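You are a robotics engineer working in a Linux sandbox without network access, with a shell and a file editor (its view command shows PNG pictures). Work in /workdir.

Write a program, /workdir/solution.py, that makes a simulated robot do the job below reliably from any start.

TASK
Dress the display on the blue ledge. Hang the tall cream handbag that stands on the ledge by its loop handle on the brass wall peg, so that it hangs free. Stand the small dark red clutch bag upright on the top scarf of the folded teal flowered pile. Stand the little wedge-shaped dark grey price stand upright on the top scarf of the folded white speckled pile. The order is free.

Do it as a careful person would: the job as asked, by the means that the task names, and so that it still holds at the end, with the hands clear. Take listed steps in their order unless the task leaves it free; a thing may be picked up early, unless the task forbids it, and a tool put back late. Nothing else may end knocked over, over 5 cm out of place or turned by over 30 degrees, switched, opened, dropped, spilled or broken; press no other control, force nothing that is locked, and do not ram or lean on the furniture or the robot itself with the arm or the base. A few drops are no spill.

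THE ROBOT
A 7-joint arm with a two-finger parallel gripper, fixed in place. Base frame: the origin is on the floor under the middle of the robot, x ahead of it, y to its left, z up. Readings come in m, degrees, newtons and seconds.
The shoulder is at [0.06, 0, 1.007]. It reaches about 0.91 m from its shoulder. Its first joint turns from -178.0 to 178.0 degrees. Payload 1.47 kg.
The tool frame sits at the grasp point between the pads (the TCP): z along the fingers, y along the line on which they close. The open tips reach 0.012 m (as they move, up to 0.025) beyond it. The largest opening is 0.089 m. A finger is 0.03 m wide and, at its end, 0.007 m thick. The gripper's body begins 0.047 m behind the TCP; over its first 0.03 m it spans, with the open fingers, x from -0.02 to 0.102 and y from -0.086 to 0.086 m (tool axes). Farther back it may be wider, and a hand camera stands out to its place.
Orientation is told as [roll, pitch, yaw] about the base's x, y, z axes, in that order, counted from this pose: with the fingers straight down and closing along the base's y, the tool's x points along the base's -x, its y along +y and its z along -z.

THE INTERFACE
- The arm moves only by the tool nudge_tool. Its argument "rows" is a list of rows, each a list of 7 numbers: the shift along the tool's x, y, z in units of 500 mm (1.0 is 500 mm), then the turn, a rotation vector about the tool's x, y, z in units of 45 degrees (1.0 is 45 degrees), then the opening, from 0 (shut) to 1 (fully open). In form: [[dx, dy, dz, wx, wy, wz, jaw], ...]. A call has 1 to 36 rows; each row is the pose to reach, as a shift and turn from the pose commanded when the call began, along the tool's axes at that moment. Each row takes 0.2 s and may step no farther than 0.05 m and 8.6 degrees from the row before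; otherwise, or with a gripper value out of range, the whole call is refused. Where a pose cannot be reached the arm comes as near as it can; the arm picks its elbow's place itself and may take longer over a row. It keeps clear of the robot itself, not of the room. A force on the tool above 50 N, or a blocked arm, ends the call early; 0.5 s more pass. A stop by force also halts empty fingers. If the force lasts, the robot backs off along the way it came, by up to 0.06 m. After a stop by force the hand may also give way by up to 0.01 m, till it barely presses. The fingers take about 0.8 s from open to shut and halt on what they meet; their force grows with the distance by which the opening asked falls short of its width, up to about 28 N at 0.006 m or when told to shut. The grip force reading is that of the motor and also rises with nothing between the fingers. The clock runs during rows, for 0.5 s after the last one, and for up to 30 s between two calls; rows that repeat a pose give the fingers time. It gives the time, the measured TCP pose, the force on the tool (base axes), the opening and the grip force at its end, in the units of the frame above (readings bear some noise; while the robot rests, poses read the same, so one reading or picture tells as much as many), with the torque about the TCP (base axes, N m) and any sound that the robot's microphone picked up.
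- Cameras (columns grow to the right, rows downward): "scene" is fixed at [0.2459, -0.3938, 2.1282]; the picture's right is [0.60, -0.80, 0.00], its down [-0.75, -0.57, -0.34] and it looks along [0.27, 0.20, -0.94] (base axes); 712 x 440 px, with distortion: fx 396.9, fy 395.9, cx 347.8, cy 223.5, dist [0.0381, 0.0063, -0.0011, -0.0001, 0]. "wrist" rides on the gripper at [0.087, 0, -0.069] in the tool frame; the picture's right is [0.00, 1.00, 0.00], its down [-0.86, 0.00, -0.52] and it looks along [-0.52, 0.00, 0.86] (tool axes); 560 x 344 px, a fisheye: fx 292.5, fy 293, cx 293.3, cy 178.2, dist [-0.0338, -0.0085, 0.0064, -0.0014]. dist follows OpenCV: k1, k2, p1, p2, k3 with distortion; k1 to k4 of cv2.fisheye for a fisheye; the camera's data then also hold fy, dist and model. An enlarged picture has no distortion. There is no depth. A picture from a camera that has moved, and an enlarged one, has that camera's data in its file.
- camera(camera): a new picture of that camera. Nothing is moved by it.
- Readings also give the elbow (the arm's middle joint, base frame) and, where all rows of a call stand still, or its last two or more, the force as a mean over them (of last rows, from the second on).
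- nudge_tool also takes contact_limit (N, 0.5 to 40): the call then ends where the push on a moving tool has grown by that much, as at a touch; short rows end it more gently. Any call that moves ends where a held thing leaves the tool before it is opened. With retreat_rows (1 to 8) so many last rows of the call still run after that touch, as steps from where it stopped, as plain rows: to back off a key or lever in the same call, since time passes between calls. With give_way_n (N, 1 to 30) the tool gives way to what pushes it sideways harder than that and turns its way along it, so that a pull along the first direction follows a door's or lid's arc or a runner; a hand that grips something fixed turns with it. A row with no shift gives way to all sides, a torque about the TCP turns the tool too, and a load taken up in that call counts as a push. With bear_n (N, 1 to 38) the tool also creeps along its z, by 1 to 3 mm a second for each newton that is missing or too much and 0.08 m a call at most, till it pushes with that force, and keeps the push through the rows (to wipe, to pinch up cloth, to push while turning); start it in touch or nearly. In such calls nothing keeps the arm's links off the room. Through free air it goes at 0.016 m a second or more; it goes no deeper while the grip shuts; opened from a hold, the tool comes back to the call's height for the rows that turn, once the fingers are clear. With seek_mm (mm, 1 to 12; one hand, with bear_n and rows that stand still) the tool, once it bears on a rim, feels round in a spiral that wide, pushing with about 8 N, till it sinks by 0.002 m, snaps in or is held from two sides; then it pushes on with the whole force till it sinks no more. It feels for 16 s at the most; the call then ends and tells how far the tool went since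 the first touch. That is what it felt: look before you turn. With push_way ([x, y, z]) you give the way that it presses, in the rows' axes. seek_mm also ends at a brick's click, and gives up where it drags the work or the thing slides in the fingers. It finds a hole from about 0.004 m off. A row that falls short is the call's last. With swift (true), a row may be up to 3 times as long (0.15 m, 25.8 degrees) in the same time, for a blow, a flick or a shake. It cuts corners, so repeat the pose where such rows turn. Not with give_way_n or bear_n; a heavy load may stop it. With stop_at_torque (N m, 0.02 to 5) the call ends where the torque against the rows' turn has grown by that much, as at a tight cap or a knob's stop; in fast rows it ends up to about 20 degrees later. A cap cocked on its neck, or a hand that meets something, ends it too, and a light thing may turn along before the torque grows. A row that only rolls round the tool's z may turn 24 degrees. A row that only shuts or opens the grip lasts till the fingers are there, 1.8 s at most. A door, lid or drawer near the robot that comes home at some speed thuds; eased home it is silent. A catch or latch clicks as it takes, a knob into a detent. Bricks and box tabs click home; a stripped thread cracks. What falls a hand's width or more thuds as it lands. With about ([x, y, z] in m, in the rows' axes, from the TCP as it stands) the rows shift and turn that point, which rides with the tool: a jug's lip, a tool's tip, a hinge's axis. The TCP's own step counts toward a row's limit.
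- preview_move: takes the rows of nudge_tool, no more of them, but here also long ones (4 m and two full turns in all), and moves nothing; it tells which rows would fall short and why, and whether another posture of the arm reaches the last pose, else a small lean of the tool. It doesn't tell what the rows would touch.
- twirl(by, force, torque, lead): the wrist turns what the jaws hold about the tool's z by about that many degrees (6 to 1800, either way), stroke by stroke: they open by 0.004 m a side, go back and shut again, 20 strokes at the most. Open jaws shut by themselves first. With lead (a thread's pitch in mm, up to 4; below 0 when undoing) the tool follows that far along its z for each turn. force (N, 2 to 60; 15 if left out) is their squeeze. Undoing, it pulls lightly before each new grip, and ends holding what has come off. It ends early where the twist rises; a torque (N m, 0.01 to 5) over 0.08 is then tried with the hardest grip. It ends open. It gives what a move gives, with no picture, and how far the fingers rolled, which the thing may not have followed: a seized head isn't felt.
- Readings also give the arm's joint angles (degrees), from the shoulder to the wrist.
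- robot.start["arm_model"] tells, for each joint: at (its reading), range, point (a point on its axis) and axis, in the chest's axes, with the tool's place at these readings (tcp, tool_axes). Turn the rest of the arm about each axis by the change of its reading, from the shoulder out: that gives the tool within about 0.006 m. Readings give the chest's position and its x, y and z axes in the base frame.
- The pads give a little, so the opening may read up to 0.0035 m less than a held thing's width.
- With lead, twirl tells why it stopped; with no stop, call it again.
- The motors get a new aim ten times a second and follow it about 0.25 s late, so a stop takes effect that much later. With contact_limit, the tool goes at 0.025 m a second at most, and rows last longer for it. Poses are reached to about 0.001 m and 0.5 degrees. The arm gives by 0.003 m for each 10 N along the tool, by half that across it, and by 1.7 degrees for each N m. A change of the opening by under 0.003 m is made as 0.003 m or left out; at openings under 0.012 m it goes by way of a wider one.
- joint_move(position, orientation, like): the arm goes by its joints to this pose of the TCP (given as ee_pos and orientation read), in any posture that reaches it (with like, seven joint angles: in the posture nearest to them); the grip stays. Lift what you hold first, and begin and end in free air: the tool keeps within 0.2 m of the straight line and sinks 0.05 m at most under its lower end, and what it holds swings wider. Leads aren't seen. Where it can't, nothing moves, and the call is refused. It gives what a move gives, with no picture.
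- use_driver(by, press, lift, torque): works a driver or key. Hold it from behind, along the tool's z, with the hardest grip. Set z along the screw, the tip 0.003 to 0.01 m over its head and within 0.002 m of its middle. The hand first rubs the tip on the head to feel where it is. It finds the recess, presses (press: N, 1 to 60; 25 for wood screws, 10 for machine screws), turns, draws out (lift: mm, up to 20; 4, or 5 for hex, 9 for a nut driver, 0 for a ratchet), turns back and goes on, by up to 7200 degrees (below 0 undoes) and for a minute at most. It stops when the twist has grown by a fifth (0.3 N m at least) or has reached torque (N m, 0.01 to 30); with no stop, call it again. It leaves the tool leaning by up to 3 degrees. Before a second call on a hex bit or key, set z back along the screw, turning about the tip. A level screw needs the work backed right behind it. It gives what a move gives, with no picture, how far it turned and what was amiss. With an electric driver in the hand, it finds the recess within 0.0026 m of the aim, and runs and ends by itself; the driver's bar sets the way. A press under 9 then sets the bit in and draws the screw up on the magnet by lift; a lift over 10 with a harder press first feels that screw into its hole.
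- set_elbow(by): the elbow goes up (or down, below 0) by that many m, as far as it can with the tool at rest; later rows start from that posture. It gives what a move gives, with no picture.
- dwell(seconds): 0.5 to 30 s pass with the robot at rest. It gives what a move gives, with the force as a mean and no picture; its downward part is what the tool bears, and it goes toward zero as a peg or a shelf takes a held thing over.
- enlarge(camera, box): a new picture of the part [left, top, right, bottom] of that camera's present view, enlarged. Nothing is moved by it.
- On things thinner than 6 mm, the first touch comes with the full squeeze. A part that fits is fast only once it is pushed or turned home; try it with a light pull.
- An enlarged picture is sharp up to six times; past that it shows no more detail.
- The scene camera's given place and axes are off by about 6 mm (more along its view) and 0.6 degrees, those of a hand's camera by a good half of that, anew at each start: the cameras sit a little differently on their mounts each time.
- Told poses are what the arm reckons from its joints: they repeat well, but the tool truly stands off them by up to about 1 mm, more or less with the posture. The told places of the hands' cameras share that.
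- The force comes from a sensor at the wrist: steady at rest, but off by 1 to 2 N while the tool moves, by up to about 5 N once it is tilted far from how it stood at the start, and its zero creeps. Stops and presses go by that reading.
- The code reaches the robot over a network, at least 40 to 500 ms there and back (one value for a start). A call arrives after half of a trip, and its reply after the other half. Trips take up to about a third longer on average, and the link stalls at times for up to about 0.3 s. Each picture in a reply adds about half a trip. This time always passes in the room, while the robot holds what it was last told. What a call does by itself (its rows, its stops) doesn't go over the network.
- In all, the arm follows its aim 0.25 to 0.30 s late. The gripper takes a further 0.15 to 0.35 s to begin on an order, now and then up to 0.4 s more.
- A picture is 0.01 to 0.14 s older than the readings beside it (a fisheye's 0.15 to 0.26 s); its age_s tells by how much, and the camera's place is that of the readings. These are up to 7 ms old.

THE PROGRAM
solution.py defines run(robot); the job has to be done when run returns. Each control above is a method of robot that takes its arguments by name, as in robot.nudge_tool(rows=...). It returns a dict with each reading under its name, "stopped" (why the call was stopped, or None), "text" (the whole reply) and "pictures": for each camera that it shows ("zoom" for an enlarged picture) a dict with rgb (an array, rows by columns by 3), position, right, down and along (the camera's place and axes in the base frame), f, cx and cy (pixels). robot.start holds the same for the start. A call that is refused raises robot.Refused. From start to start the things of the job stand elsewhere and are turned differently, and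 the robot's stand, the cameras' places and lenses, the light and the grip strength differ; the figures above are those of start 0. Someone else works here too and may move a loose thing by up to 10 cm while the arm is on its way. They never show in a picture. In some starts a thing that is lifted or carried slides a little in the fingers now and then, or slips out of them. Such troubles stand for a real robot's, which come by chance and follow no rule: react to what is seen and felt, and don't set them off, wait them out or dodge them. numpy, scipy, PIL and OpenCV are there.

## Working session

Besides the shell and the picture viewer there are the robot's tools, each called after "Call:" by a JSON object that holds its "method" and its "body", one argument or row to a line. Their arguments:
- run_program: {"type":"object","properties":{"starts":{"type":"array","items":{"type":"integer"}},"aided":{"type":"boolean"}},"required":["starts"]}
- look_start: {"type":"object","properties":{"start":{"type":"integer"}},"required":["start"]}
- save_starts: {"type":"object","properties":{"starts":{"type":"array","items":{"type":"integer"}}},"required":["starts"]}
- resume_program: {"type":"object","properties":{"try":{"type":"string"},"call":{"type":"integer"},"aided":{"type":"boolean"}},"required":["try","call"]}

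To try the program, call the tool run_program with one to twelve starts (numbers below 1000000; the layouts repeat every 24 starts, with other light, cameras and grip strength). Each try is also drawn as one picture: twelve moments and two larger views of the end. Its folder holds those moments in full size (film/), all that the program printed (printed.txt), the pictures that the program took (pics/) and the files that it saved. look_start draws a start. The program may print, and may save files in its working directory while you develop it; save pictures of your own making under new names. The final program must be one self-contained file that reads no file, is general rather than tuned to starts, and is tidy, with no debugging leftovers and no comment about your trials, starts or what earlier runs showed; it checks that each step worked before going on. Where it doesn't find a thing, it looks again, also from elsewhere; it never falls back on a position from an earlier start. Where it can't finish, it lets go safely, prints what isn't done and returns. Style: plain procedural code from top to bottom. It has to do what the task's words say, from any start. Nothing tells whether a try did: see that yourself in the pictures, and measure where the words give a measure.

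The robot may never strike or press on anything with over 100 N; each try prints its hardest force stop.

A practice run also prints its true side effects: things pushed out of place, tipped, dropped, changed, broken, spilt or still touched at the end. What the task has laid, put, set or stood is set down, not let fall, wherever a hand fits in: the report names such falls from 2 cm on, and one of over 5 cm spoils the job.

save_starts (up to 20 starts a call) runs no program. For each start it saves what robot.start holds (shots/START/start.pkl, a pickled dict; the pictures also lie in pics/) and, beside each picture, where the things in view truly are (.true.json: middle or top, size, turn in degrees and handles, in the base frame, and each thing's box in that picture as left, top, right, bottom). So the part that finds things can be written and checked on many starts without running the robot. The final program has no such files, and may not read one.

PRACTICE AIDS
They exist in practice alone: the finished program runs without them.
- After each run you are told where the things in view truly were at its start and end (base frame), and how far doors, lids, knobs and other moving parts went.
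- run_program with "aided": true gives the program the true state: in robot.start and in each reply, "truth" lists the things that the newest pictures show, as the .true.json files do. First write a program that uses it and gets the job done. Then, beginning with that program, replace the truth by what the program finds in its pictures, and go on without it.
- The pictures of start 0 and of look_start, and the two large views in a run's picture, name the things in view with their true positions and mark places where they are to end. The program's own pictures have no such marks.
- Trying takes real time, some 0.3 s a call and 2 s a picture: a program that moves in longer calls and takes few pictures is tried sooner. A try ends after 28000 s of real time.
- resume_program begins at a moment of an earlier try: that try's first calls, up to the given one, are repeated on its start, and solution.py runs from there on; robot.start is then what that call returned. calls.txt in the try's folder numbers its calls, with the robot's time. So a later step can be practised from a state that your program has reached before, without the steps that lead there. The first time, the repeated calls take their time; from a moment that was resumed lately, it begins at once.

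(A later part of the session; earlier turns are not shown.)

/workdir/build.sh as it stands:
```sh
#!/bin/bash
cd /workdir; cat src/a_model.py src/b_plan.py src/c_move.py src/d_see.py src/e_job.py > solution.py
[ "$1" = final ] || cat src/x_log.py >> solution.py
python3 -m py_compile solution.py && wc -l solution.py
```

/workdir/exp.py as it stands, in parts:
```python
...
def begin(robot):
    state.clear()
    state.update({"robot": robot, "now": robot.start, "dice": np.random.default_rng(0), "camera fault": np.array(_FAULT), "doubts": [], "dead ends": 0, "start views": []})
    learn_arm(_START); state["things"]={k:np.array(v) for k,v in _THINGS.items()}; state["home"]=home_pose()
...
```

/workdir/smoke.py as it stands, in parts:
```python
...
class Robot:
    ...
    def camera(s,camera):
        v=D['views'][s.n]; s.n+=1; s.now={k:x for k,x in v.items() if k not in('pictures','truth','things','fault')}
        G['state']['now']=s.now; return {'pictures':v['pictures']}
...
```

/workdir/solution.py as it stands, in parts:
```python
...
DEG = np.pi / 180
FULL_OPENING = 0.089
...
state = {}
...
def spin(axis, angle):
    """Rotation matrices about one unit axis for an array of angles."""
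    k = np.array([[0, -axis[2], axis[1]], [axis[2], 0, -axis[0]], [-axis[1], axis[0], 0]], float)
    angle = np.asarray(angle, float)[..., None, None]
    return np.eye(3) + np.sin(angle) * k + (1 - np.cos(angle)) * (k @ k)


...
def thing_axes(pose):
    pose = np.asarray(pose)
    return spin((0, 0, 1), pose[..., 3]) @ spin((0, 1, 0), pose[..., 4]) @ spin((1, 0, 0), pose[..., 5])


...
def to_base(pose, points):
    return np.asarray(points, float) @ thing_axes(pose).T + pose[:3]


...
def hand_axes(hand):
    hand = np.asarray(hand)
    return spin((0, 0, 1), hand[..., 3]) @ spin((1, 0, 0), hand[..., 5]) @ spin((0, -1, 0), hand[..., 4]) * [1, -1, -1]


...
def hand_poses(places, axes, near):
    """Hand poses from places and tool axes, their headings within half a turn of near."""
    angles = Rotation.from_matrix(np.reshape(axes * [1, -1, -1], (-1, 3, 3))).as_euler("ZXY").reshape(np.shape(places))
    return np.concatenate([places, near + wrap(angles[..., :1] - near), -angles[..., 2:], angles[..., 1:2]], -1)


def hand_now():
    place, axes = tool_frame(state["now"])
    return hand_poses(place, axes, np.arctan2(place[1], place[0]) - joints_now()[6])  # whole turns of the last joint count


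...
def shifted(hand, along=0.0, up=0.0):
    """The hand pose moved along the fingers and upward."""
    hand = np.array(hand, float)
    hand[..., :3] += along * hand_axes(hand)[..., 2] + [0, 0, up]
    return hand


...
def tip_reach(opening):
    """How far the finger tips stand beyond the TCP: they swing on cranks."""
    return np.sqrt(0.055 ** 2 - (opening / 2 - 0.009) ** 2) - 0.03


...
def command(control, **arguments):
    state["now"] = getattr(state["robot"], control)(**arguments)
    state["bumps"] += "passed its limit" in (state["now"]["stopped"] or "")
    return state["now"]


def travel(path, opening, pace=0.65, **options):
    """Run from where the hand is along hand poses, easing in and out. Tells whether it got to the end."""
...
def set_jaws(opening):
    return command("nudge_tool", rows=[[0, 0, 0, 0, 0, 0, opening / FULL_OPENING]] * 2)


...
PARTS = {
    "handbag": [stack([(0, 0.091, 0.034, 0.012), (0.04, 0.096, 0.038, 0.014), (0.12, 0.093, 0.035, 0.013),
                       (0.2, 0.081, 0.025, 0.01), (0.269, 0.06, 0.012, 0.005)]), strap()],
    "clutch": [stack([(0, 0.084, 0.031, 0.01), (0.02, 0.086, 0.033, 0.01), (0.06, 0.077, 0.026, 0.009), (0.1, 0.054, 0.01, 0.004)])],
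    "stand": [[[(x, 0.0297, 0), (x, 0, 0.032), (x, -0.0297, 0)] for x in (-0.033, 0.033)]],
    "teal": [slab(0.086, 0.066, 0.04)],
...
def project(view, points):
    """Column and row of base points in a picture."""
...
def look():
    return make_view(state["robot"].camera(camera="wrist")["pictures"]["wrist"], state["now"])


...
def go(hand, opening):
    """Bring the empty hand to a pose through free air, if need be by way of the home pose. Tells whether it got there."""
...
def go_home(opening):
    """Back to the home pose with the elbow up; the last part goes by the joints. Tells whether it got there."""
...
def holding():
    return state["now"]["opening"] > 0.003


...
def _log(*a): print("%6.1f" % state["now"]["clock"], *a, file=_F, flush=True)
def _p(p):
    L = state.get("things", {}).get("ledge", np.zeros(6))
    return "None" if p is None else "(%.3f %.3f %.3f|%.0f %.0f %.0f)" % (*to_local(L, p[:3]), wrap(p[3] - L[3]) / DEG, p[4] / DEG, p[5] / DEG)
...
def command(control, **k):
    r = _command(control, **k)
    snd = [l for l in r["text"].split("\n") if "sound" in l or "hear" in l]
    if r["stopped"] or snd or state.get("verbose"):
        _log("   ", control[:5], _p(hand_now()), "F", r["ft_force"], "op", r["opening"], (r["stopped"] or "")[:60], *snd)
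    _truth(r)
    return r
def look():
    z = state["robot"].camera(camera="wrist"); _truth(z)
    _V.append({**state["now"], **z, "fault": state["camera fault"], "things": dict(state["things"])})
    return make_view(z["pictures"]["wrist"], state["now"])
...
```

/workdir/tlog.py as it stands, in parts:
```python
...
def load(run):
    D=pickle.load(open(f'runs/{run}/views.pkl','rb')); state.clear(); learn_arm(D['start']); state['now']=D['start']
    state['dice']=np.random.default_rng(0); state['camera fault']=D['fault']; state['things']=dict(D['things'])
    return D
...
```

```bash
cd /workdir && ls runs | tail -30; ls runs/036_start119; cat runs/036_start119/calls.txt | head -80; cat runs/036_start119/log.txt | head -120 | cut -c1-200
```

```text
034_start112
034_start113
034_start114
034_start115
034_start116
034_start99
035_start101
035_start102
035_start107
035_start109
035_start110
035_start111
035_start112
035_start113
035_start114
035_start115
035_start116
035_start99
036_start117
036_start118
036_start119
036_start120
036_start121
036_start122
036_start123
036_start124
036_start125
036_start126
036_start131
036_start136
calls.txt
film
film.png
log.txt
pics
printed.txt
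solution.py
views.pkl
1 7.9 s nudge_tool
2 14.2 s nudge_tool
3 15.2 s joint_move
4 18.7 s nudge_tool
5 18.8 s camera
6 24.5 s nudge_tool
7 24.6 s camera
8 27.8 s nudge_tool
9 27.9 s camera
10 33.9 s nudge_tool
11 39.2 s nudge_tool
12 46.2 s nudge_tool
13 46.4 s camera
14 49.0 s nudge_tool
15 49.2 s camera
16 51.7 s nudge_tool
17 51.9 s camera
18 80.8 s nudge_tool
19 81.8 s joint_move
20 88.5 s nudge_tool
21 92.9 s nudge_tool
22 93.1 s camera
23 94.1 s nudge_tool
24 98.0 s nudge_tool
25 98.1 s camera
26 100.0 s nudge_tool
27 101.7 s nudge_tool
28 109.0 s nudge_tool
29 115.1 s nudge_tool
30 117.4 s nudge_tool
31 118.9 s nudge_tool
32 121.5 s nudge_tool
33 126.2 s nudge_tool
34 130.7 s nudge_tool
35 131.8 s joint_move
36 135.1 s nudge_tool
37 135.2 s camera
38 140.2 s nudge_tool
39 140.3 s camera
40 143.7 s nudge_tool
41 143.8 s camera
42 149.7 s nudge_tool
43 155.2 s nudge_tool
44 155.3 s camera
45 157.8 s nudge_tool
46 158.0 s camera
47 160.3 s nudge_tool
48 160.5 s camera
49 171.8 s nudge_tool
50 172.8 s joint_move
51 178.7 s nudge_tool
52 178.8 s camera
53 179.8 s nudge_tool
54 183.2 s nudge_tool
55 183.3 s camera
56 186.6 s nudge_tool
57 188.4 s nudge_tool
58 191.4 s nudge_tool
59 192.5 s nudge_tool
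60 193.6 s nudge_tool
61 196.0 s nudge_tool
62 199.3 s nudge_tool
63 202.8 s nudge_tool
64 202.9 s camera
65 208.6 s nudge_tool
66 208.8 s camera
67 214.8 s nudge_tool
68 214.9 s camera
69 218.8 s nudge_tool
70 221.5 s joint_move
71 228.5 s nudge_tool
72 228.7 s camera
73 231.2 s nudge_tool
74 231.4 s camera
75 237.2 s nudge_tool
76 237.3 s camera
77 248.4 s nudge_tool
78 249.3 s joint_move
79 252.0 s joint_move
80 258.4 s nudge_tool
   0.0 search handbag (0.470 0.077 0.870|42 0 0) 0.32 
   7.9       TRUE handbag [0.116, 0.027, 0.178] 41 0
   7.9       TRUE stand [0.332, -0.217, 0.016] -166 0
   7.9       TRUE clutch [0.18, -0.156, 0.05] 1 0
  27.8 route NONE (-0.008 -0.229 0.418|29 83 -0) (0.032 0.009 0.505|9 70 0) 
  51.7 search handbag (0.102 0.034 0.000|40 0 0) 0.36 
  51.7 search handbag (0.053 0.054 0.008|79 0 19) 0.13 
  51.7 search handbag (0.078 -0.636 0.022|-156 1 35) 0.13 [3s]
  51.7 search handbag (-0.033 -0.003 0.017|124 1 59) 0.11 [3s]
  51.7 search handbag (-0.005 0.021 0.035|126 -0 89) 0.11 [3s]
  51.7 search clutch (0.169 -0.146 0.000|-179 0 0) 0.58 
  51.7 search stand (0.324 -0.206 0.000|-165 0 0) 0.72 
  51.7 tag_shown (0.169 -0.146 0.000|-179 0 0) 0.01 
  51.7 tag_shown (0.169 -0.146 0.000|1 0 0) 0.48 
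  51.7 survey unseen [] stand(0.319 -0.213 0.000|-166 0 0) clutch(0.165 -0.152 0.000|1 0 0) handbag(0.101 0.030 0.000|41 0 0) peg(0.255 -0.004 0.409|0 0 0) [25s]
  81.8 plan stand (0.105 -0.663 0.020|38 0 0) posture 0 turn 90 lean 20 up 0.02 heading -52 cost 0.3 
  88.5     nudge (0.154 -0.147 0.228|-42 8 0) F [0.0, -0.1, -0.2] op 0.084 
  92.9     nudge (0.313 -0.190 0.105|-76 20 0) F [0.0, -0.1, -0.3] op 0.084 
  92.9 fit_at stand 0.91 share 1.00 
  94.1     nudge (0.313 -0.189 0.104|-76 20 0) F [0.3, 0.0, -0.2] op 0.084 
  98.0     nudge (0.318 -0.209 0.028|-76 20 0) F [0.1, 0.0, -0.3] op 0.084 
  98.0 fit_at stand 0.84 share 0.83 
 100.0     nudge (0.318 -0.209 0.028|-76 20 0) F [0.1, 0.0, -0.1] op 0.066 
 100.0 pick_up stand True (0.319 -0.213 0.000|-166 0 0) op 0.066 
 101.7     nudge (0.318 -0.208 0.060|-76 20 0) F [0.1, -0.1, -1.0] op 0.066 
 101.7       TRUE stand [0.319, -0.21, 0.048] -166 0
 109.0     nudge (0.051 -0.341 0.111|-58 20 0) F [0.0, 0.1, -1.3] op 0.066 
 109.0       TRUE stand [0.052, -0.342, 0.097] -149 0
 115.1     nudge (0.103 -0.661 0.079|-52 20 -0) F [0.2, -0.1, -1.0] op 0.066 
 115.1       TRUE stand [0.104, -0.663, 0.064] -142 0
 115.1 carry True op 0.066 
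 117.4     nudge (0.103 -0.662 0.051|-52 20 0) F [-0.4, 0.2, -0.2] op 0.066 stopped in row 5: the force on the tool changed by as much a
 117.4       TRUE stand [0.105, -0.663, 0.036] -142 0
 117.4 lower True 
 118.9     nudge (0.104 -0.662 0.051|-52 20 -0) F [-0.1, 0.0, 0.1] op 0.0888 
 121.5     nudge (0.095 -0.651 0.149|-52 20 -0) F [0.1, 0.1, -0.3] op 0.0888 
 121.5 make_move end 
 160.3 search handbag (0.101 0.031 0.000|41 0 0) 0.47 
 160.3 search clutch (0.165 -0.151 0.000|1 0 0) 0.68 
 160.3 search stand (0.102 -0.661 0.020|37 0 0) 0.70 
 160.3 tag_shown (0.165 -0.151 0.000|1 0 0) 0.28 
 160.3 tag_shown (0.165 -0.151 0.000|-179 0 0) -0.04 
 160.3 survey unseen [] stand(0.105 -0.663 0.020|39 0 0) clutch(0.164 -0.152 0.000|1 0 0) handbag(0.101 0.031 0.000|40 0 0) peg(0.255 -0.004 0.409|0 0 0) [6s]
 172.8 plan clutch (0.081 -0.522 0.040|2 0 0) posture 0 turn 0 lean 14 up 0.07 heading 2 cost 0.7 
 178.7     nudge (0.176 -0.153 0.164|0 14 0) F [-0.4, -0.1, 0.1] op 0.076 
 178.7 fit_at clutch 0.56 share 1.00 
 179.8     nudge (0.175 -0.151 0.164|1 14 0) F [0.0, -0.2, -0.1] op 0.076 
 183.2     nudge (0.175 -0.152 0.095|1 14 0) F [0.0, -0.1, 0.2] op 0.076 
 183.2 fit_at clutch 0.38 share 0.84 
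 186.6     nudge (0.175 -0.152 0.095|1 14 -0) F [-0.2, 0.2, 2.5] op 0.0288 
 186.6 pick_up clutch True (0.164 -0.152 0.000|1 0 0) op 0.0288 
 188.4     nudge (0.176 -0.152 0.141|1 14 -0) F [-0.2, -0.2, -2.1] op 0.0288 
 188.4       TRUE clutch [0.166, -0.152, 0.096] 1 0
 191.4     nudge (0.149 -0.171 0.166|-2 14 0) F [-0.3, -0.3, 0.0] op 0.0088 stopped in row 8: the held thing left the tool; the commande
 191.4       TRUE handbag [0.098, 0.035, 0.178] 36 0
 191.4       TRUE clutch [0.145, -0.065, 0.03] 7 109
 192.5     nudge (0.149 -0.171 0.166|-2 14 0) F [-0.1, 0.0, 0.0] op 0.0 
 192.5       TRUE clutch [0.149, -0.065, 0.028] 11 102
 192.5 carry False op 0.0 
 193.6     nudge (0.149 -0.171 0.166|-2 14 0) F [-0.2, 0.0, 0.0] op 0.0 
 196.0     nudge (0.139 -0.171 0.265|-2 14 0) F [-0.4, -0.1, 0.0] op 0.0 
 196.0 make_move end 
 214.8 route NONE (-0.033 -0.222 0.419|31 88 -0) (0.030 0.003 0.506|13 71 0) 
 214.8 route NONE (-0.033 -0.222 0.419|31 88 -0) (-0.016 -0.192 0.437|-25 30 0) 
 214.8 route NONE (-0.033 -0.222 0.419|31 88 -0) (-0.021 -0.201 0.431|-8 47 -0) 
 214.8 route NONE (-0.033 -0.222 0.419|31 88 -0) (-0.026 -0.210 0.426|9 65 -0) 
 237.2 search handbag (0.099 0.036 0.000|36 0 0) 0.50 
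 237.2 search clutch (0.158 -0.083 0.000|11 0 0) 0.46 
 237.2 search clutch (0.159 -0.112 0.038|-169 1 102) 0.71 
 237.2 search stand (0.104 -0.661 0.020|39 0 0) 0.70 
 237.2 survey unseen [] stand(0.105 -0.663 0.020|40 0 0) clutch(0.160 -0.111 0.037|-169 1 102) handbag(0.099 0.036 0.000|36 0 0) peg(0.255 -0.004 0.409|0 0 0) [8s]
 249.3 plan_shift clutch None 
 249.3 plan handbag (0.320 -0.004 0.073|72 0 0) posture 1 turn 28 lean 85 up 0.01 heading 72 cost 2.5 
 258.4     nudge (0.011 -0.157 0.422|49 26 0) F [-0.6, -0.3, 0.4] op 0.0496 
 264.7     nudge (0.060 -0.041 0.373|64 85 -0) F [-1.3, -0.9, 1.0] op 0.0496 
 264.7 fit_at handbag 0.53 share 0.64 
 265.8     nudge (0.061 -0.039 0.374|63 85 -0) F [-1.2, -0.9, 1.0] op 0.0496 
 269.7     nudge (0.096 0.031 0.352|64 85 0) F [-1.5, -0.9, 1.1] op 0.0496 
 271.6     nudge (0.096 0.030 0.353|63 85 0) F [-1.8, -1.7, 3.6] op 0.008 
 271.6       TRUE handbag [0.099, 0.038, 0.178] 64 0
 271.6       TRUE clutch [0.181, -0.085, 0.028] 5 102
 271.6 pick_up handbag True (0.099 0.036 0.000|36 0 0) op 0.008 
 272.8     nudge (0.097 0.032 0.372|64 85 0) F [-1.5, -1.0, -2.5] op 0.008 
 272.8       TRUE handbag [0.1, 0.038, 0.196] 64 1
 277.9     nudge (0.223 -0.011 0.450|72 85 0) F [-1.5, -0.9, -2.2] op 0.008 
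 277.9       TRUE handbag [0.226, -0.003, 0.275] 72 0
 277.9 carry True op 0.008 
 279.0     nudge (0.223 -0.008 0.450|72 85 0) F [-1.3, -0.8, -2.4] op 0.008 
 283.4     nudge (0.318 -0.010 0.450|72 85 -0) F [-1.5, -1.1, -2.2] op 0.008 
 283.4       TRUE handbag [0.321, -0.002, 0.274] 72 0
 285.3     nudge (0.318 -0.009 0.433|72 85 -0) F [-1.1, -1.1, -0.6] op 0.008 stopped in row 4: the force on the tool changed by as much a
 285.3       TRUE handbag [0.322, -0.002, 0.257] 72 1
 285.3 lower True 
 285.3 thread True 
 287.0     nudge (0.318 -0.009 0.433|72 85 -0) F [-1.5, -1.1, 1.7] op 0.0356 
 287.0       TRUE handbag [0.321, -0.003, 0.252] 84 0
 289.2     nudge (0.293 -0.086 0.459|72 85 -0) F [-1.4, -0.9, 1.0] op 0.0356 
 289.2       TRUE handbag [0.32, -0.003, 0.252] 89 0
 289.2 make_move end 
 289.2 route NONE (0.293 -0.086 0.459|72 85 -0) (-0.016 -0.192 0.437|-25 30 0) 
 332.8 search handbag (0.320 -0.005 0.073|92 0 0) 0.58 
 332.8 search clutch (0.187 -0.105 0.000|5 0 0) 0.46 
 332.8 search clutch (0.187 -0.133 0.036|-175 1 101) 0.69 
 332.8 search stand (0.102 -0.662 0.020|40 0 0) 0.74 
 332.8 survey unseen [] stand(0.105 -0.664 0.020|39 0 0) clutch(0.187 -0.132 0.035|-175 1 102) handbag(0.318 -0.005 0.073|92 0 0) peg(0.255 -0.004 0.409|0 0 0) [7s]
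 346.8 plan_shift clutch None 
 380.1 search handbag (0.320 -0.005 0.073|92 0 0) 0.57 
 380.1 search clutch (0.188 -0.105 0.000|5 0 0) 0.47 
 380.1 search clutch (0.186 -0.133 0.038|-175 0 101) 0.69 
 380.1 search stand (0.103 -0.662 0.020|40 0 0) 0.74 
 380.1 survey unseen [] stand(0.105 -0.663 0.020|39 0 0) clutch(0.187 -0.132 0.036|-175 0 102) handbag(0.318 -0.005 0.073|92 0 0) peg(0.255 -0.004 0.409|0 0 0) [7s]
 396.8 plan_shift clutch None 
 426.6 search handbag (0.320 -0.004 0.073|92 0 0) 0.58 
 426.6 search clutch (0.188 -0.105 0.000|5 0 0) 0.45 
 426.6 search clutch (0.187 -0.132 0.035|-175 1 101) 0.69 
 426.6 search stand (0.103 -0.661 0.020|39 0 0) 0.74 
 426.6 survey unseen [] stand(0.105 -0.663 0.020|39 0 0) clutch(0.187 -0.132 0.036|-175 1 102) handbag(0.318 -0.005 0.073|92 0 0) peg(0.255 -0.004 0.409|0 0 0) [7s]
 439.9 plan_shift clutch None 
 469.5 search handbag (0.320 -0.005 0.073|92 0 0) 0.59 
 469.5 search clutch (0.188 -0.106 0.000|6 0 0) 0.47 
```

```bash
cd /workdir && sed -i 's/"doubts": \[\], "dead ends": 0, "start views"/"doubts": [], "dead ends": 0, "bumps": 0, "start views"/' exp.py && python3 - <<'E'
import pickle,numpy as np
D=pickle.load(open('runs/036_start119/views.pkl','rb'))
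for i,v in enumerate(D['views'][:30]): print(i,round(v['clock']),np.round(v['things'].get('clutch',np.zeros(6)),3))
t=D['views'][20]['truth']; t=t['things'] if isinstance(t,dict) else t
print([a for a in t if a['name']=='clutch bag'])
print(D['things']['ledge'])
E
cat ex/raise1.py; cat ex/tow1.py
```

```text
0 19 [0. 0. 0. 0. 0. 0.]
1 24 [0. 0. 0. 0. 0. 0.]
2 28 [0. 0. 0. 0. 0. 0.]
3 46 [0. 0. 0. 0. 0. 0.]
4 49 [0. 0. 0. 0. 0. 0.]
5 52 [0. 0. 0. 0. 0. 0.]
6 93 [ 0.541 -0.098  0.87   6.3    0.     0.   ]
7 98 [ 0.541 -0.098  0.87   6.3    0.     0.   ]
8 135 [ 0.541 -0.098  0.87   6.3    0.     0.   ]
9 140 [ 0.541 -0.098  0.87   6.3    0.     0.   ]
10 144 [ 0.541 -0.098  0.87   6.3    0.     0.   ]
11 155 [ 0.541 -0.098  0.87   6.3    0.     0.   ]
12 158 [ 0.541 -0.098  0.87   6.3    0.     0.   ]
13 160 [ 0.541 -0.098  0.87   6.3    0.     0.   ]
14 179 [ 0.54  -0.098  0.87   0.011  0.     0.   ]
15 183 [ 0.54  -0.098  0.87   0.011  0.     0.   ]
16 203 [ 0.514 -0.117  0.87  -0.038 -0.002  0.002]
17 209 [ 0.514 -0.117  0.87  -0.038 -0.002  0.002]
18 215 [ 0.514 -0.117  0.87  -0.038 -0.002  0.002]
19 228 [ 0.514 -0.117  0.87  -0.038 -0.002  0.002]
20 231 [ 0.514 -0.117  0.87  -0.038 -0.002  0.002]
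21 237 [ 0.514 -0.117  0.87  -0.038 -0.002  0.002]
22 265 [ 0.535 -0.057  0.907  3.325  0.013  1.781]
23 278 [ 0.535 -0.057  0.907  3.325  0.013  1.781]
24 305 [ 0.535 -0.057  0.907  3.325  0.013  1.781]
25 311 [ 0.535 -0.057  0.907  3.325  0.013  1.781]
26 314 [ 0.535 -0.057  0.907  3.325  0.013  1.781]
27 324 [ 0.535 -0.057  0.907  3.325  0.013  1.781]
28 328 [ 0.535 -0.057  0.907  3.325  0.013  1.781]
29 333 [ 0.535 -0.057  0.907  3.325  0.013  1.781]
[{'name': 'clutch bag', 'centre': [0.525, -0.011, 0.898], 'size': [0.173, 0.067, 0.1], 'yaw': 11.0, 'tilt': 102, 'foot_top_z': [0.854, 0.941]}]
[ 0.37600939  0.05400379  0.87       -0.00197734  0.          0.        ]
def experiment():
    home,postures=state["home"]
    for k in range(2):
        survey(); go(home,FULL_OPENING)
        if upright(state["things"]["handbag"]): break
        way=plan_raising("handbag")
        if way and take_posture(home,postures[way["posture"]]):
            set_upright(way); go(home,state["now"]["opening"]); take_posture(home,postures[0])
def experiment():
    home,postures=state["home"]
    way=plan_shift("stand")
    if way and take_posture(home,postures[way["posture"]]):
        make_shift(way); go_home(state["now"]["opening"])
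    survey(); go_home(FULL_OPENING)
    way=plan("stand",goal_choices("stand"))
    if way and take_posture(home,postures[way["posture"]]):
        make_move(way); go_home(state["now"]["opening"])
```

```bash
cd /workdir && cat > ex/topple1.py <<'E'
def topple_path(pose, heading, zc, last, lead, lean=0):
    edge=np.array([0,-0.031,0]); rolls=np.linspace(pose[5],last*DEG,13)
    poses=np.tile(pose,(13,1)); poses[:,5]=rolls
    poses[:,:3]+=thing_axes(pose)@edge-thing_axes(poses)@edge
    pts=thing_axes(poses)@np.array([0,0.032,zc])+poses[:,:3]
    phi=np.linspace(lead[0],lead[1],13)*DEG
    ax=spin(thing_axes(pose)[:,0],-phi)@hand_axes(np.array([0,0,0,heading,lean,0]))
    return hand_poses(pts-tip_reach(0)*ax[:,:,2],ax,0)
def experiment():
    def rel():
        z=state["robot"].camera(camera="wrist"); t=z["truth"]; t=t["things"] if isinstance(t,dict) else t
        a=([a for a in t if a["name"]=="clutch bag"]+[None])[0]
        return a and (a["centre"],a["yaw"],a["tilt"])
    pose=state["things"]["clutch"]; state["verbose"]=True
    hands=topple_path(pose,pose[3]-np.pi,0.012,25,(-5,45))
    _log("go",go(shifted(hands[0],-0.06),0),_p(hands[0]),_p(hands[-1]))
    travel([shifted(hands[0],0.01)],0,contact_limit=4); _log("touch",_p(hand_now()),rel())
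    hands[:,:3]+=hand_now()[:3]-hands[0,:3]
    for k in range(1,13,2):
        travel(hands[k:k+2],0,0.25,bear_n=8 if k<5 else 4); _log("step",k,rel())
    travel([shifted(hand_now(),-0.06)],0,0.25); _log("end",rel())
    go_home(0.05); _log("end",rel())
E
python3 exp.py 036_start119 ex/topple1.py 22 && python3 -m py_compile solution.py
```

```text
(no output)
```

Call:
{"method": "resume_program", "body": {
  "try": "036_start119",
  "call": 78,
  "aided": true
}}

```text
start 119: the program ran to its end; ended at 285 s after 20 calls; force stops 0; side effects: bag tipped; picture: runs/037_start119/film.png
truly, at the start (base frame, m): handbag middle [0.477, 0.085, 1.048], turned 41.0 degrees; brass scarf peg top [0.71, 0.05, 1.28], turned 0.0 degrees; price stand middle [0.694, -0.158, 0.886], turned -166.0 degrees; folded scarf middle [0.48, -0.605, 0.885], turned -2.0 degrees; clutch bag middle [0.541, -0.097, 0.92], turned 1.0 degrees; folded scarf middle [0.461, -0.46, 0.905], turned 4.0 degrees
truly, at the end (base frame, m): handbag middle [0.474, 0.09, 1.048], turned 36.0 degrees; brass scarf peg top [0.71, 0.05, 1.28], turned 0.0 degrees; price stand middle [0.48, -0.609, 0.906], turned -142.0 degrees; folded scarf middle [0.48, -0.605, 0.885], turned -2.0 degrees; clutch bag middle [0.525, -0.005, 0.898], turned 11.0 degrees; folded scarf middle [0.461, -0.46, 0.905], turned 4.0 degrees; silk scarf middle [0.548, -0.389, 1.039], its own corners [[0.495, -0.408, 0.956], [0.595, -0.406, 0.954], [0.601, -0.37, 0.958], [0.501, -0.372, 0.957]], 14% lying open; tote bag middle [0.58, -0.35, 1.664], turned -49.0 degrees
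```

```bash
cd /workdir && cut -c1-170 runs/037_start119/log.txt
```

```text
 254.5     nudge (0.154 -0.086 0.149|11 -0 -5) F [-0.1, -0.3, 0.0] op 0.0 
 254.5       TRUE handbag [0.098, 0.036, 0.178] 36 0
 254.5       TRUE stand [0.105, -0.663, 0.036] -142 0
 254.5       TRUE clutch [0.149, -0.065, 0.028] 11 102
 254.5 go True (0.155 -0.091 0.090|11 0 -5) (0.174 -0.186 0.061|11 0 45)
 257.9     nudge (0.155 -0.090 0.093|10 -0 -5) F [-0.2, -0.3, -0.1] op 0.0 stopped in row 4: the force on the tool changed by as much a
 257.9 touch (0.155 -0.090 0.093|10 -0 -5) ([0.525, -0.011, 0.897], 11.0, 102)
 260.3     nudge (0.159 -0.110 0.087|11 0 3) F [-1.4, -1.7, 6.0] op 0.0 
 260.3       TRUE clutch [0.15, -0.069, 0.029] 11 93
 260.3 step 1 ([0.526, -0.015, 0.899], 11.0, 93)
 262.6     nudge (0.160 -0.123 0.081|11 -0 12) F [-1.1, 0.1, -0.5] op 0.0 
 262.6       TRUE clutch [0.149, -0.059, 0.026] 11 101
 262.6 step 3 ([0.525, -0.005, 0.897], 11.0, 101)
 264.9     nudge (0.165 -0.138 0.083|11 -0 20) F [-0.7, -0.3, 0.2] op 0.0 
 264.9 step 5 ([0.525, -0.005, 0.898], 11.0, 102)
 267.1     nudge (0.167 -0.153 0.075|11 -0 28) F [-0.7, -0.4, 0.2] op 0.0 
 267.1 step 7 ([0.525, -0.005, 0.898], 11.0, 102)
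 269.5     nudge (0.171 -0.167 0.068|11 0 37) F [-0.7, -0.6, 0.8] op 0.0 
 269.5 step 9 ([0.525, -0.005, 0.898], 11.0, 102)
 271.7     nudge (0.172 -0.177 0.055|11 0 45) F [-1.1, -1.0, 0.4] op 0.0 
 271.7 step 11 ([0.525, -0.005, 0.898], 11.0, 102)
 274.4     nudge (0.179 -0.218 0.098|11 0 45) F [-1.2, -0.8, 0.4] op 0.0 
 274.4 end ([0.525, -0.005, 0.898], 11.0, 102)
 279.6     nudge (0.153 -0.224 0.243|-17 9 22) F [-0.5, -0.5, -0.1] op 0.0496 
 284.2     nudge (-0.016 -0.195 0.437|-25 30 0) F [-0.1, -0.1, -0.1] op 0.0496 
 284.2 end ([0.525, -0.005, 0.898], 11.0, 102)
```

```bash
cd /workdir && python3 - <<'E'
s=open('ex/topple1.py').read()
s=s.replace("0.012,25,(-5,45)","0.018,25,(-8,45)").replace("""    for k in range(1,13,2):
""","""    command("nudge_tool",rows=[[0,0,0,0,0,0,0]]*5,bear_n=10)
    for k in range(1,13,2):
""").replace("bear_n=8 if k<5 else 4","bear_n=10 if k<5 else 5")
open('ex/topple1.py','w').write(s)
E
python3 exp.py 036_start119 ex/topple1.py 22 && python3 -m py_compile solution.py
```

```text
(no output)
```

Call:
{"method": "resume_program", "body": {
  "try": "036_start119",
  "call": 78,
  "aided": true
}}

```text
start 119: the program ran to its end; ended at 294 s after 23 calls; force stops 0; side effects: bag tipped; picture: runs/038_start119/film.png
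truly, at the start (base frame, m): handbag middle [0.477, 0.085, 1.048], turned 41.0 degrees; brass scarf peg top [0.71, 0.05, 1.28], turned 0.0 degrees; price stand middle [0.694, -0.158, 0.886], turned -166.0 degrees; folded scarf middle [0.48, -0.605, 0.885], turned -2.0 degrees; clutch bag middle [0.541, -0.097, 0.92], turned 1.0 degrees; folded scarf middle [0.461, -0.46, 0.905], turned 4.0 degrees
truly, at the end (base frame, m): handbag middle [0.474, 0.09, 1.048], turned 36.0 degrees; brass scarf peg top [0.71, 0.05, 1.28], turned 0.0 degrees; price stand middle [0.48, -0.609, 0.906], turned -142.0 degrees; folded scarf middle [0.48, -0.605, 0.885], turned -2.0 degrees; clutch bag middle [0.531, -0.017, 0.898], turned 9.0 degrees; folded scarf middle [0.461, -0.46, 0.905], turned 4.0 degrees; silk scarf middle [0.548, -0.389, 1.039], its own corners [[0.495, -0.408, 0.956], [0.595, -0.406, 0.954], [0.601, -0.37, 0.958], [0.501, -0.372, 0.957]], 14% lying open; tote bag middle [0.58, -0.35, 1.664], turned -49.0 degrees
```

```bash
cd /workdir && cut -c1-170 runs/038_start119/log.txt | grep -v TRUE
```

```text
 249.3 route NONE (-0.016 -0.192 0.436|-25 30 0) (0.153 -0.076 0.148|10 0 -8) 
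 249.3 route NONE (-0.017 -0.194 0.437|-25 30 0) (0.153 -0.076 0.148|10 0 -8) 
 252.2     joint (-0.017 -0.194 0.437|-25 30 -0) F [0.1, 0.0, 0.1] op 0.0888 
 256.8     nudge (0.065 -0.148 0.372|13 5 -2) F [-0.2, -0.1, -0.1] op 0.0 
 261.3     nudge (0.153 -0.077 0.148|10 -0 -8) F [-0.1, -0.4, -0.1] op 0.0 
 261.3 go True (0.154 -0.084 0.088|10 0 -8) (0.173 -0.183 0.067|11 0 45)
 264.6     nudge (0.155 -0.084 0.091|10 -0 -8) F [-0.2, -0.2, -0.2] op 0.0 stopped in row 4: the force on the tool changed by as much a
 264.6 touch (0.155 -0.084 0.091|10 -0 -8) ([0.525, -0.011, 0.897], 11.0, 102)
 266.5     nudge (0.155 -0.085 0.082|11 0 -8) F [-1.0, 0.3, 2.6] op 0.0 
 268.9     nudge (0.159 -0.104 0.082|10 0 1) F [-0.7, 0.1, 7.7] op 0.0 
 268.9 step 1 ([0.529, -0.019, 0.897], 10.0, 92)
 271.4     nudge (0.161 -0.118 0.083|11 0 9) F [-1.3, -0.6, 10.8] op 0.0 
 271.4 step 3 ([0.531, -0.025, 0.898], 10.0, 92)
 273.9     nudge (0.163 -0.134 0.084|11 -0 19) F [-0.7, -0.5, 0.4] op 0.0 
 273.9 step 5 ([0.531, -0.017, 0.897], 9.0, 102)
 276.3     nudge (0.166 -0.147 0.075|11 -0 27) F [-0.6, -0.7, 0.5] op 0.0 
 276.3 step 7 ([0.531, -0.017, 0.898], 9.0, 102)
 278.8     nudge (0.169 -0.161 0.067|11 0 36) F [-1.0, -0.5, 0.3] op 0.0 
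 278.8 step 9 ([0.531, -0.017, 0.898], 9.0, 102)
 281.2     nudge (0.172 -0.172 0.057|11 0 45) F [-1.3, -0.9, 0.3] op 0.0 
 281.2 step 11 ([0.531, -0.017, 0.898], 9.0, 102)
 283.9     nudge (0.180 -0.214 0.100|11 0 45) F [-1.1, -0.6, 0.4] op 0.0 
 283.9 end ([0.531, -0.017, 0.898], 9.0, 102)
 292.1     nudge (-0.018 -0.195 0.436|-25 30 0) F [0.0, -0.1, 0.0] op 0.0496 
 293.7     joint (-0.016 -0.194 0.436|-25 30 -0) F [-0.4, -0.1, -0.3] op 0.0496 
 293.7 end ([0.531, -0.017, 0.898], 9.0, 102)
```

```bash
cd /workdir && cat > ex/topple1.py <<'E'
def topple_path(pose, heading, zc, last, lead, lean=0):
    edge=np.array([0,-0.031,0]); rolls=np.linspace(pose[5],last*DEG,13)
    poses=np.tile(pose,(13,1)); poses[:,5]=rolls
    poses[:,:3]+=thing_axes(pose)@edge-thing_axes(poses)@edge
    pts=thing_axes(poses)@np.array([0,0.032,zc])+poses[:,:3]
    phi=np.linspace(lead[0],lead[1],13)*DEG
    ax=spin(thing_axes(pose)[:,0],-phi)@hand_axes(np.array([0,0,0,heading,lean,0]))
    return hand_poses(pts-tip_reach(0)*ax[:,:,2],ax,0)
def experiment():
    def rel():
        z=state["robot"].camera(camera="wrist"); t=z["truth"]; t=t["things"] if isinstance(t,dict) else t
        a=([a for a in t if a["name"]=="clutch bag"]+[None])[0]
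        return a and (a["centre"],a["yaw"],a["tilt"])
    pose=state["things"]["clutch"]; state["verbose"]=True
    hands=topple_path(pose,pose[3]-np.pi+60*DEG,0.004,25,(0,60))
    _log("go",go(shifted(hands[0],-0.06),0),_p(hands[0]),_p(hands[-1]))
    travel([shifted(hands[0],0.01)],0,contact_limit=4); _log("touch",_p(hand_now()),rel())
    hands[:,:3]+=hand_now()[:3]-hands[0,:3]
    for k in range(1,13):
        travel([hand_now()+hands[k]-hands[k-1]],0,0.25,bear_n=20 if k<5 else 5); _log("step",k,rel())
    travel([shifted(hand_now(),-0.06)],0,0.25); _log("end",rel())
    go_home(0.05); _log("end",rel())
E
python3 exp.py 036_start119 ex/topple1.py 22 && python3 -m py_compile solution.py
```

```text
(no output)
```

Call:
{"method": "resume_program", "body": {
  "try": "036_start119",
  "call": 78,
  "aided": true
}}

```text
start 119: the program ran to its end; ended at 308 s after 34 calls; force stops 1, the hardest at 53 N; side effects: bag tipped; picture: runs/039_start119/film.png
truly, at the start (base frame, m): handbag middle [0.477, 0.085, 1.048], turned 41.0 degrees; brass scarf peg top [0.71, 0.05, 1.28], turned 0.0 degrees; price stand middle [0.694, -0.158, 0.886], turned -166.0 degrees; folded scarf middle [0.48, -0.605, 0.885], turned -2.0 degrees; clutch bag middle [0.541, -0.097, 0.92], turned 1.0 degrees; folded scarf middle [0.461, -0.46, 0.905], turned 4.0 degrees
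truly, at the end (base frame, m): handbag middle [0.472, 0.094, 1.048], turned 32.0 degrees; brass scarf peg top [0.71, 0.05, 1.28], turned 0.0 degrees; price stand middle [0.48, -0.609, 0.906], turned -142.0 degrees; folded scarf middle [0.48, -0.605, 0.885], turned -2.0 degrees; clutch bag middle [0.524, 0.006, 0.898], turned 15.0 degrees; folded scarf middle [0.461, -0.46, 0.905], turned 4.0 degrees; silk scarf middle [0.565, -0.393, 1.037], its own corners [[0.511, -0.406, 0.927], [0.611, -0.408, 0.924], [0.618, -0.373, 0.988], [0.518, -0.373, 0.988]], 14% lying open; tote bag middle [0.58, -0.35, 1.664], turned -49.0 degrees
```

```bash
cd /workdir && cut -c1-170 runs/039_start119/log.txt | grep -v TRUE
```

```text
 254.0     nudge (0.074 -0.145 0.289|25 14 -0) F [-0.2, -0.4, 0.1] op 0.0 
 258.5     nudge (0.158 -0.100 0.152|70 0 -0) F [-0.4, -0.2, -0.1] op 0.0 
 258.5 go True (0.157 -0.101 0.092|71 -0 0) (0.175 -0.193 0.049|85 56 25)
 261.8     nudge (0.157 -0.101 0.096|71 0 0) F [-0.4, -0.4, -0.1] op 0.0 stopped in row 4: the force on the tool changed by as much a
 261.8 touch (0.157 -0.101 0.096|71 0 0) ([0.525, -0.01, 0.897], 11.0, 102)
 263.9     nudge (0.160 -0.111 0.083|71 4 2) F [-1.1, -2.4, 9.5] op 0.0 
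 263.9 step 1 ([0.526, -0.01, 0.892], 11.0, 101)
 265.9     nudge (0.162 -0.119 0.075|71 9 5) F [-2.3, -0.9, 14.2] op 0.0 
 265.9 step 2 ([0.527, -0.011, 0.89], 12.0, 99)
 268.0     nudge (0.162 -0.125 0.059|72 13 8) F [-0.6, -0.5, -0.2] op 0.0 
 268.0 step 3 ([0.525, -0.003, 0.896], 12.0, 103)
 270.3     nudge (0.162 -0.125 0.028|73 17 10) F [-6.1, -1.6, 11.7] op 0.0 
 270.3 step 4 ([0.524, 0.006, 0.898], 15.0, 102)
 272.6     nudge (0.164 -0.130 0.028|74 22 12) F [-4.1, 4.0, 9.1] op 0.0 
 272.6 step 5 ([0.524, 0.006, 0.898], 15.0, 102)
 274.9     nudge (0.166 -0.138 0.029|75 27 14) F [-3.0, 5.3, 10.8] op 0.0 
 274.9 step 6 ([0.524, 0.006, 0.898], 15.0, 102)
 277.1     nudge (0.168 -0.147 0.029|76 32 16) F [-2.5, 7.6, 14.6] op 0.0 
 277.1 step 7 ([0.524, 0.006, 0.898], 15.0, 102)
 279.4     nudge (0.170 -0.155 0.028|78 37 19) F [-3.1, 9.1, 17.1] op 0.0 
 279.4 step 8 ([0.524, 0.006, 0.898], 15.0, 102)
 281.6     nudge (0.172 -0.162 0.027|80 42 20) F [-6.0, 12.3, 23.6] op 0.0 
 281.6 step 9 ([0.524, 0.006, 0.898], 15.0, 102)
 283.9     nudge (0.174 -0.168 0.027|83 48 23) F [-8.5, 15.7, 30.4] op 0.0 
 283.9 step 10 ([0.524, 0.006, 0.898], 15.0, 102)
 286.3     nudge (0.176 -0.173 0.026|85 54 24) F [-10.1, 19.4, 39.4] op 0.0 
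 286.3 step 11 ([0.524, 0.006, 0.898], 15.0, 102)
 287.9     nudge (0.176 -0.174 0.026|86 56 25) F [-1.1, -0.7, 2.3] op 0.0016 stopped in row 4: the force on the tool passed its limit at 
 287.9 step 12 ([0.524, 0.006, 0.898], 15.0, 102)
 290.6     nudge (0.187 -0.224 0.056|86 56 25) F [-1.4, -1.0, 0.5] op 0.0 
 290.6 end ([0.524, 0.006, 0.898], 15.0, 102)
 296.7     nudge (0.140 -0.115 0.167|83 16 20) F [-0.8, -0.4, -0.1] op 0.0496 
 302.4     nudge (0.046 -0.145 0.411|21 17 4) F [-0.2, -0.2, -0.3] op 0.0496 
 308.1     nudge (-0.016 -0.194 0.437|-25 30 0) F [-0.1, 0.0, -0.1] op 0.0496 
 308.1 end ([0.524, 0.006, 0.898], 15.0, 102)
```

```bash
cd /workdir && cat > ex/look1.py <<'E'
def experiment():
    from PIL import Image
    pose=state["things"]["clutch"]; c=to_base(pose,[0,0,0.05]); ims=[]
    for d,h,lean,hd in ((0.16,0.0,55,10),(0.12,0.04,45,-10),(0.03,0.1,10,10)):
        hand=np.array([c[0]-d*np.cos(hd*DEG),c[1]-d*np.sin(hd*DEG),c[2]+h+0.02,hd*DEG,lean*DEG,0])
        if go(hand,FULL_OPENING):
            v=look(); u=np.array(project(v,to_base(pose,np.concatenate(PARTS["clutch"][0])))); lo,hi=u.min(1)-15,u.max(1)+15
            z=state["robot"].enlarge(camera="wrist",box=[int(max(lo[0],0)),int(max(lo[1],0)),int(min(hi[0],559)),int(min(hi[1],343))])
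            Image.fromarray(z["pictures"]["zoom"]["rgb"]).save("zoom%d.png"%len(ims)); ims.append(1)
    go_home(0.05)
E
python3 exp.py 036_start119 ex/look1.py 22 && python3 -m py_compile solution.py
```

```text
(no output)
```

Call:
{"method": "resume_program", "body": {
  "try": "036_start119",
  "call": 78,
  "aided": true
}}

```text
start 119: the program ran to its end; ended at 249 s after 0 calls; force stops 0; side effects: bag tipped; picture: runs/040_start119/film.png
truly, at the start (base frame, m): handbag middle [0.477, 0.085, 1.048], turned 41.0 degrees; brass scarf peg top [0.71, 0.05, 1.28], turned 0.0 degrees; price stand middle [0.694, -0.158, 0.886], turned -166.0 degrees; folded scarf middle [0.48, -0.605, 0.885], turned -2.0 degrees; clutch bag middle [0.541, -0.097, 0.92], turned 1.0 degrees; folded scarf middle [0.461, -0.46, 0.905], turned 4.0 degrees
truly, at the end (base frame, m): handbag middle [0.474, 0.09, 1.048], turned 36.0 degrees; brass scarf peg top [0.71, 0.05, 1.28], turned 0.0 degrees; price stand middle [0.48, -0.609, 0.906], turned -142.0 degrees; folded scarf middle [0.48, -0.605, 0.885], turned -2.0 degrees; clutch bag middle [0.525, -0.011, 0.898], turned 11.0 degrees; folded scarf middle [0.461, -0.46, 0.905], turned 4.0 degrees; silk scarf middle [0.548, -0.389, 1.039], its own corners [[0.495, -0.408, 0.956], [0.595, -0.406, 0.954], [0.601, -0.371, 0.958], [0.501, -0.372, 0.957]], 14% lying open; tote bag middle [0.58, -0.35, 1.664], turned -49.0 degrees
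```

```bash
cd /workdir && ls runs/040_start119; python3 -c "
from PIL import Image; import glob
ims=[Image.open(f) for f in sorted(glob.glob('runs/040_start119/zoom*.png'))]
W=sum(i.width for i in ims); H=max(i.height for i in ims); o=Image.new('RGB',(W,H)); x=0
for i in ims: o.paste(i,(x,0)); x+=i.width
o.save('/tmp/z.png'); print(o.size)"
```

```text
calls.txt
film
film.png
log.txt
printed.txt
solution.py
views.pklTraceback (most recent call last):
  File "<string>", line 4, in <module>
    W=sum(i.width for i in ims); H=max(i.height for i in ims); o=Image.new('RGB',(W,H)); x=0
                                   ~~~^^^^^^^^^^^^^^^^^^^^^^^
ValueError: max() iterable argument is empty
```

View /tmp/z.png

```text
The path /tmp/z.png does not exist. Please provide a valid path.
```

```bash
cd /workdir && cat > ex/corner1.py <<'E'
def corner_path(pose, end, flip, last, zs=0.066, ang=30):
    edge=np.array([0,-0.031,0]); rolls=np.linspace(pose[5],last*DEG,9)
    poses=np.tile(pose,(9,1)); poses[:,5]=rolls
    poses[:,:3]+=thing_axes(pose)@edge-thing_axes(poses)@edge
    s,c=np.sin(ang*DEG),np.cos(ang*DEG)
    d=np.array([end*s,0,c]); n=np.array([-end*c,0,s])
    sh=np.array([end*(0.077-0.575*(zs-0.06)),0,zs]); p=sh-d*zs/c/2-0.015*n+[0,0.004,0]
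    y=d*flip; z=np.array([0,-1,0]); own=np.c_[np.cross(y,z),y,z]
    return hand_poses(thing_axes(poses)@p+poses[:,:3],thing_axes(poses)@own,0)
def experiment():
    def rel():
        z=state["robot"].camera(camera="wrist"); t=z["truth"]; t=t["things"] if isinstance(t,dict) else t
        a=([a for a in t if a["name"]=="clutch bag"]+[None])[0]
        return a and (a["centre"],a["yaw"],a["tilt"])
    pose=state["things"]["clutch"]; state["verbose"]=True
    opts=[corner_path(pose,e,f,28) for e in (1,-1) for f in (1,-1)]
    for h in opts: _log(_p(h[0]),_p(h[-1]))
    hands=min(opts,key=lambda h:abs(h[0,3]+20*DEG))
    _log("go",go(shifted(hands[0],-0.08),FULL_OPENING),_p(hands[0]),_p(hands[-1]))
    travel(hands[:1],FULL_OPENING,contact_limit=4); _log("touch",_p(hand_now()),rel())
    set_jaws(0); _log("shut",rel())
    if holding():
        for k in range(1,9):
            ok=travel([hands[k]],0,0.25); _log("step",k,rel())
            if not ok: break
    set_jaws(FULL_OPENING); _log("open",rel())
    travel([shifted(hand_now(),-0.06)],FULL_OPENING,0.25); _log("end",rel())
    go_home(0.05); _log("end",rel())
E
python3 exp.py 036_start119 ex/corner1.py 22 && python3 -m py_compile solution.py
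```

```text
(no output)
```

Call:
{"method": "resume_program", "body": {
  "try": "036_start119",
  "call": 78,
  "aided": true
}}

```text
start 119: the program ran to its end; ended at 288 s after 15 calls; force stops 0; side effects: bag tipped; picture: runs/041_start119/film.png
truly, at the start (base frame, m): handbag middle [0.477, 0.085, 1.048], turned 41.0 degrees; brass scarf peg top [0.71, 0.05, 1.28], turned 0.0 degrees; price stand middle [0.694, -0.158, 0.886], turned -166.0 degrees; folded scarf middle [0.48, -0.605, 0.885], turned -2.0 degrees; clutch bag middle [0.541, -0.097, 0.92], turned 1.0 degrees; folded scarf middle [0.461, -0.46, 0.905], turned 4.0 degrees
truly, at the end (base frame, m): handbag middle [0.473, 0.09, 1.048], turned 35.0 degrees; brass scarf peg top [0.71, 0.05, 1.28], turned 0.0 degrees; price stand middle [0.48, -0.609, 0.906], turned -142.0 degrees; folded scarf middle [0.48, -0.605, 0.885], turned -2.0 degrees; clutch bag middle [0.482, -0.016, 0.898], turned 29.0 degrees; folded scarf middle [0.461, -0.46, 0.905], turned 4.0 degrees; silk scarf middle [0.548, -0.389, 1.039], its own corners [[0.495, -0.408, 0.956], [0.595, -0.406, 0.954], [0.601, -0.371, 0.958], [0.501, -0.372, 0.957]], 14% lying open; tote bag middle [0.58, -0.35, 1.664], turned -49.0 degrees
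```

```bash
cd /workdir && cut -c1-170 runs/041_start119/log.txt | grep -v TRUE
```

```text
 249.3 (0.089 -0.098 0.035|-139 5 11) (0.098 -0.149 0.045|-118 -44 -49)
 249.3 (0.089 -0.098 0.035|41 -5 -11) (0.098 -0.149 0.045|62 44 49)
 249.3 (0.221 -0.073 0.036|160 -7 10) (0.231 -0.124 0.046|140 42 -50)
 249.3 (0.221 -0.073 0.036|-20 7 -10) (0.231 -0.124 0.046|-40 -42 50)
 249.3 route NONE (-0.016 -0.192 0.436|-25 30 0) (0.217 -0.057 0.115|-20 7 -10) 
 249.3 route NONE (-0.017 -0.194 0.437|-25 30 0) (0.217 -0.057 0.115|-20 7 -10) 
 252.3     joint (-0.017 -0.194 0.437|-25 30 -0) F [-0.1, 0.1, 0.1] op 0.0888 
 257.6     nudge (0.117 -0.136 0.342|-2 10 -5) F [-0.2, 0.1, -0.1] op 0.0888 
 262.6     nudge (0.218 -0.057 0.115|-20 7 -10) F [-0.3, -0.1, -0.4] op 0.0888 
 262.6 go True (0.221 -0.073 0.036|-20 7 -10) (0.231 -0.124 0.046|-40 -42 50)
 266.5     nudge (0.221 -0.073 0.037|-20 7 -10) F [-0.3, -0.2, -0.3] op 0.0888 
 266.5 touch (0.221 -0.073 0.037|-20 7 -10) ([0.525, -0.011, 0.898], 11.0, 102)
 269.2     nudge (0.222 -0.073 0.036|-20 7 -10) F [-0.1, -0.2, -0.2] op 0.0 stopped in row 2: the held thing left the tool; the commande
 269.2 shut ([0.482, -0.016, 0.898], 29.0, 102)
 271.4     nudge (0.222 -0.073 0.036|-20 7 -10) F [-0.1, -0.2, -0.1] op 0.0884 
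 271.4 open ([0.482, -0.016, 0.898], 29.0, 102)
 274.1     nudge (0.218 -0.061 0.095|-20 7 -10) F [-0.2, -0.2, -0.1] op 0.0884 
 274.1 end ([0.482, -0.016, 0.898], 29.0, 102)
 280.3     nudge (0.114 -0.185 0.281|-27 14 -5) F [-0.3, -0.1, -0.1] op 0.0496 
 286.0     nudge (-0.017 -0.195 0.436|-25 30 0) F [-0.4, 0.0, -0.2] op 0.0496 
 287.5     joint (-0.017 -0.194 0.437|-25 30 -0) F [-0.1, 0.0, 0.1] op 0.0496 
 287.5 end ([0.482, -0.016, 0.898], 29.0, 102)
```

```bash
cd /workdir && ./build.sh && OMP_NUM_THREADS=1 python3 smoke.py | tail -3; cat summ.py
```

```text
1388 solution.py
smoke ok 29 calls
import sys,glob,re
for d in sorted(glob.glob('runs/%s_start*'%sys.argv[1]),key=lambda d:int(d.split('start')[1])):
    L=open(d+'/log.txt').read().split('\n'); out=[]
    for i,l in enumerate(L):
        w=l.split()
        if len(w)<2: continue
        if w[1]=='plan' and w[3]=='None': out.append('noplan-'+w[2][:2])
        elif w[1]=='pick_up': out.append('%s%s'%(w[2][:2].upper(),'' if w[3]=='True' else '-nopick'))
        elif w[1]=='fit_at': out.append('%s'%w[3][1:])
        elif 'left the tool' in l: out.append('SLIP@'+w[0])
        elif 'passed its limit' in l: out.append('FORCE@'+w[0])
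        elif w[1] in('carry','thread') and w[2]=='False': out.append(w[1]+'-fail')
        elif w[1]=='route': out.append('noroute')
        elif w[1]=='take_posture': out.append('noposture')
        elif w[1]=='survey' and w[3]!='[]': out.append('unseen'+l[l.index('['):l.index(']')+1].replace("'",''))
    print(d[5:],L[-2].split()[0]+'s',open(d+'/printed.txt').read().strip()[-60:],'|',' '.join(out)[:420])
```

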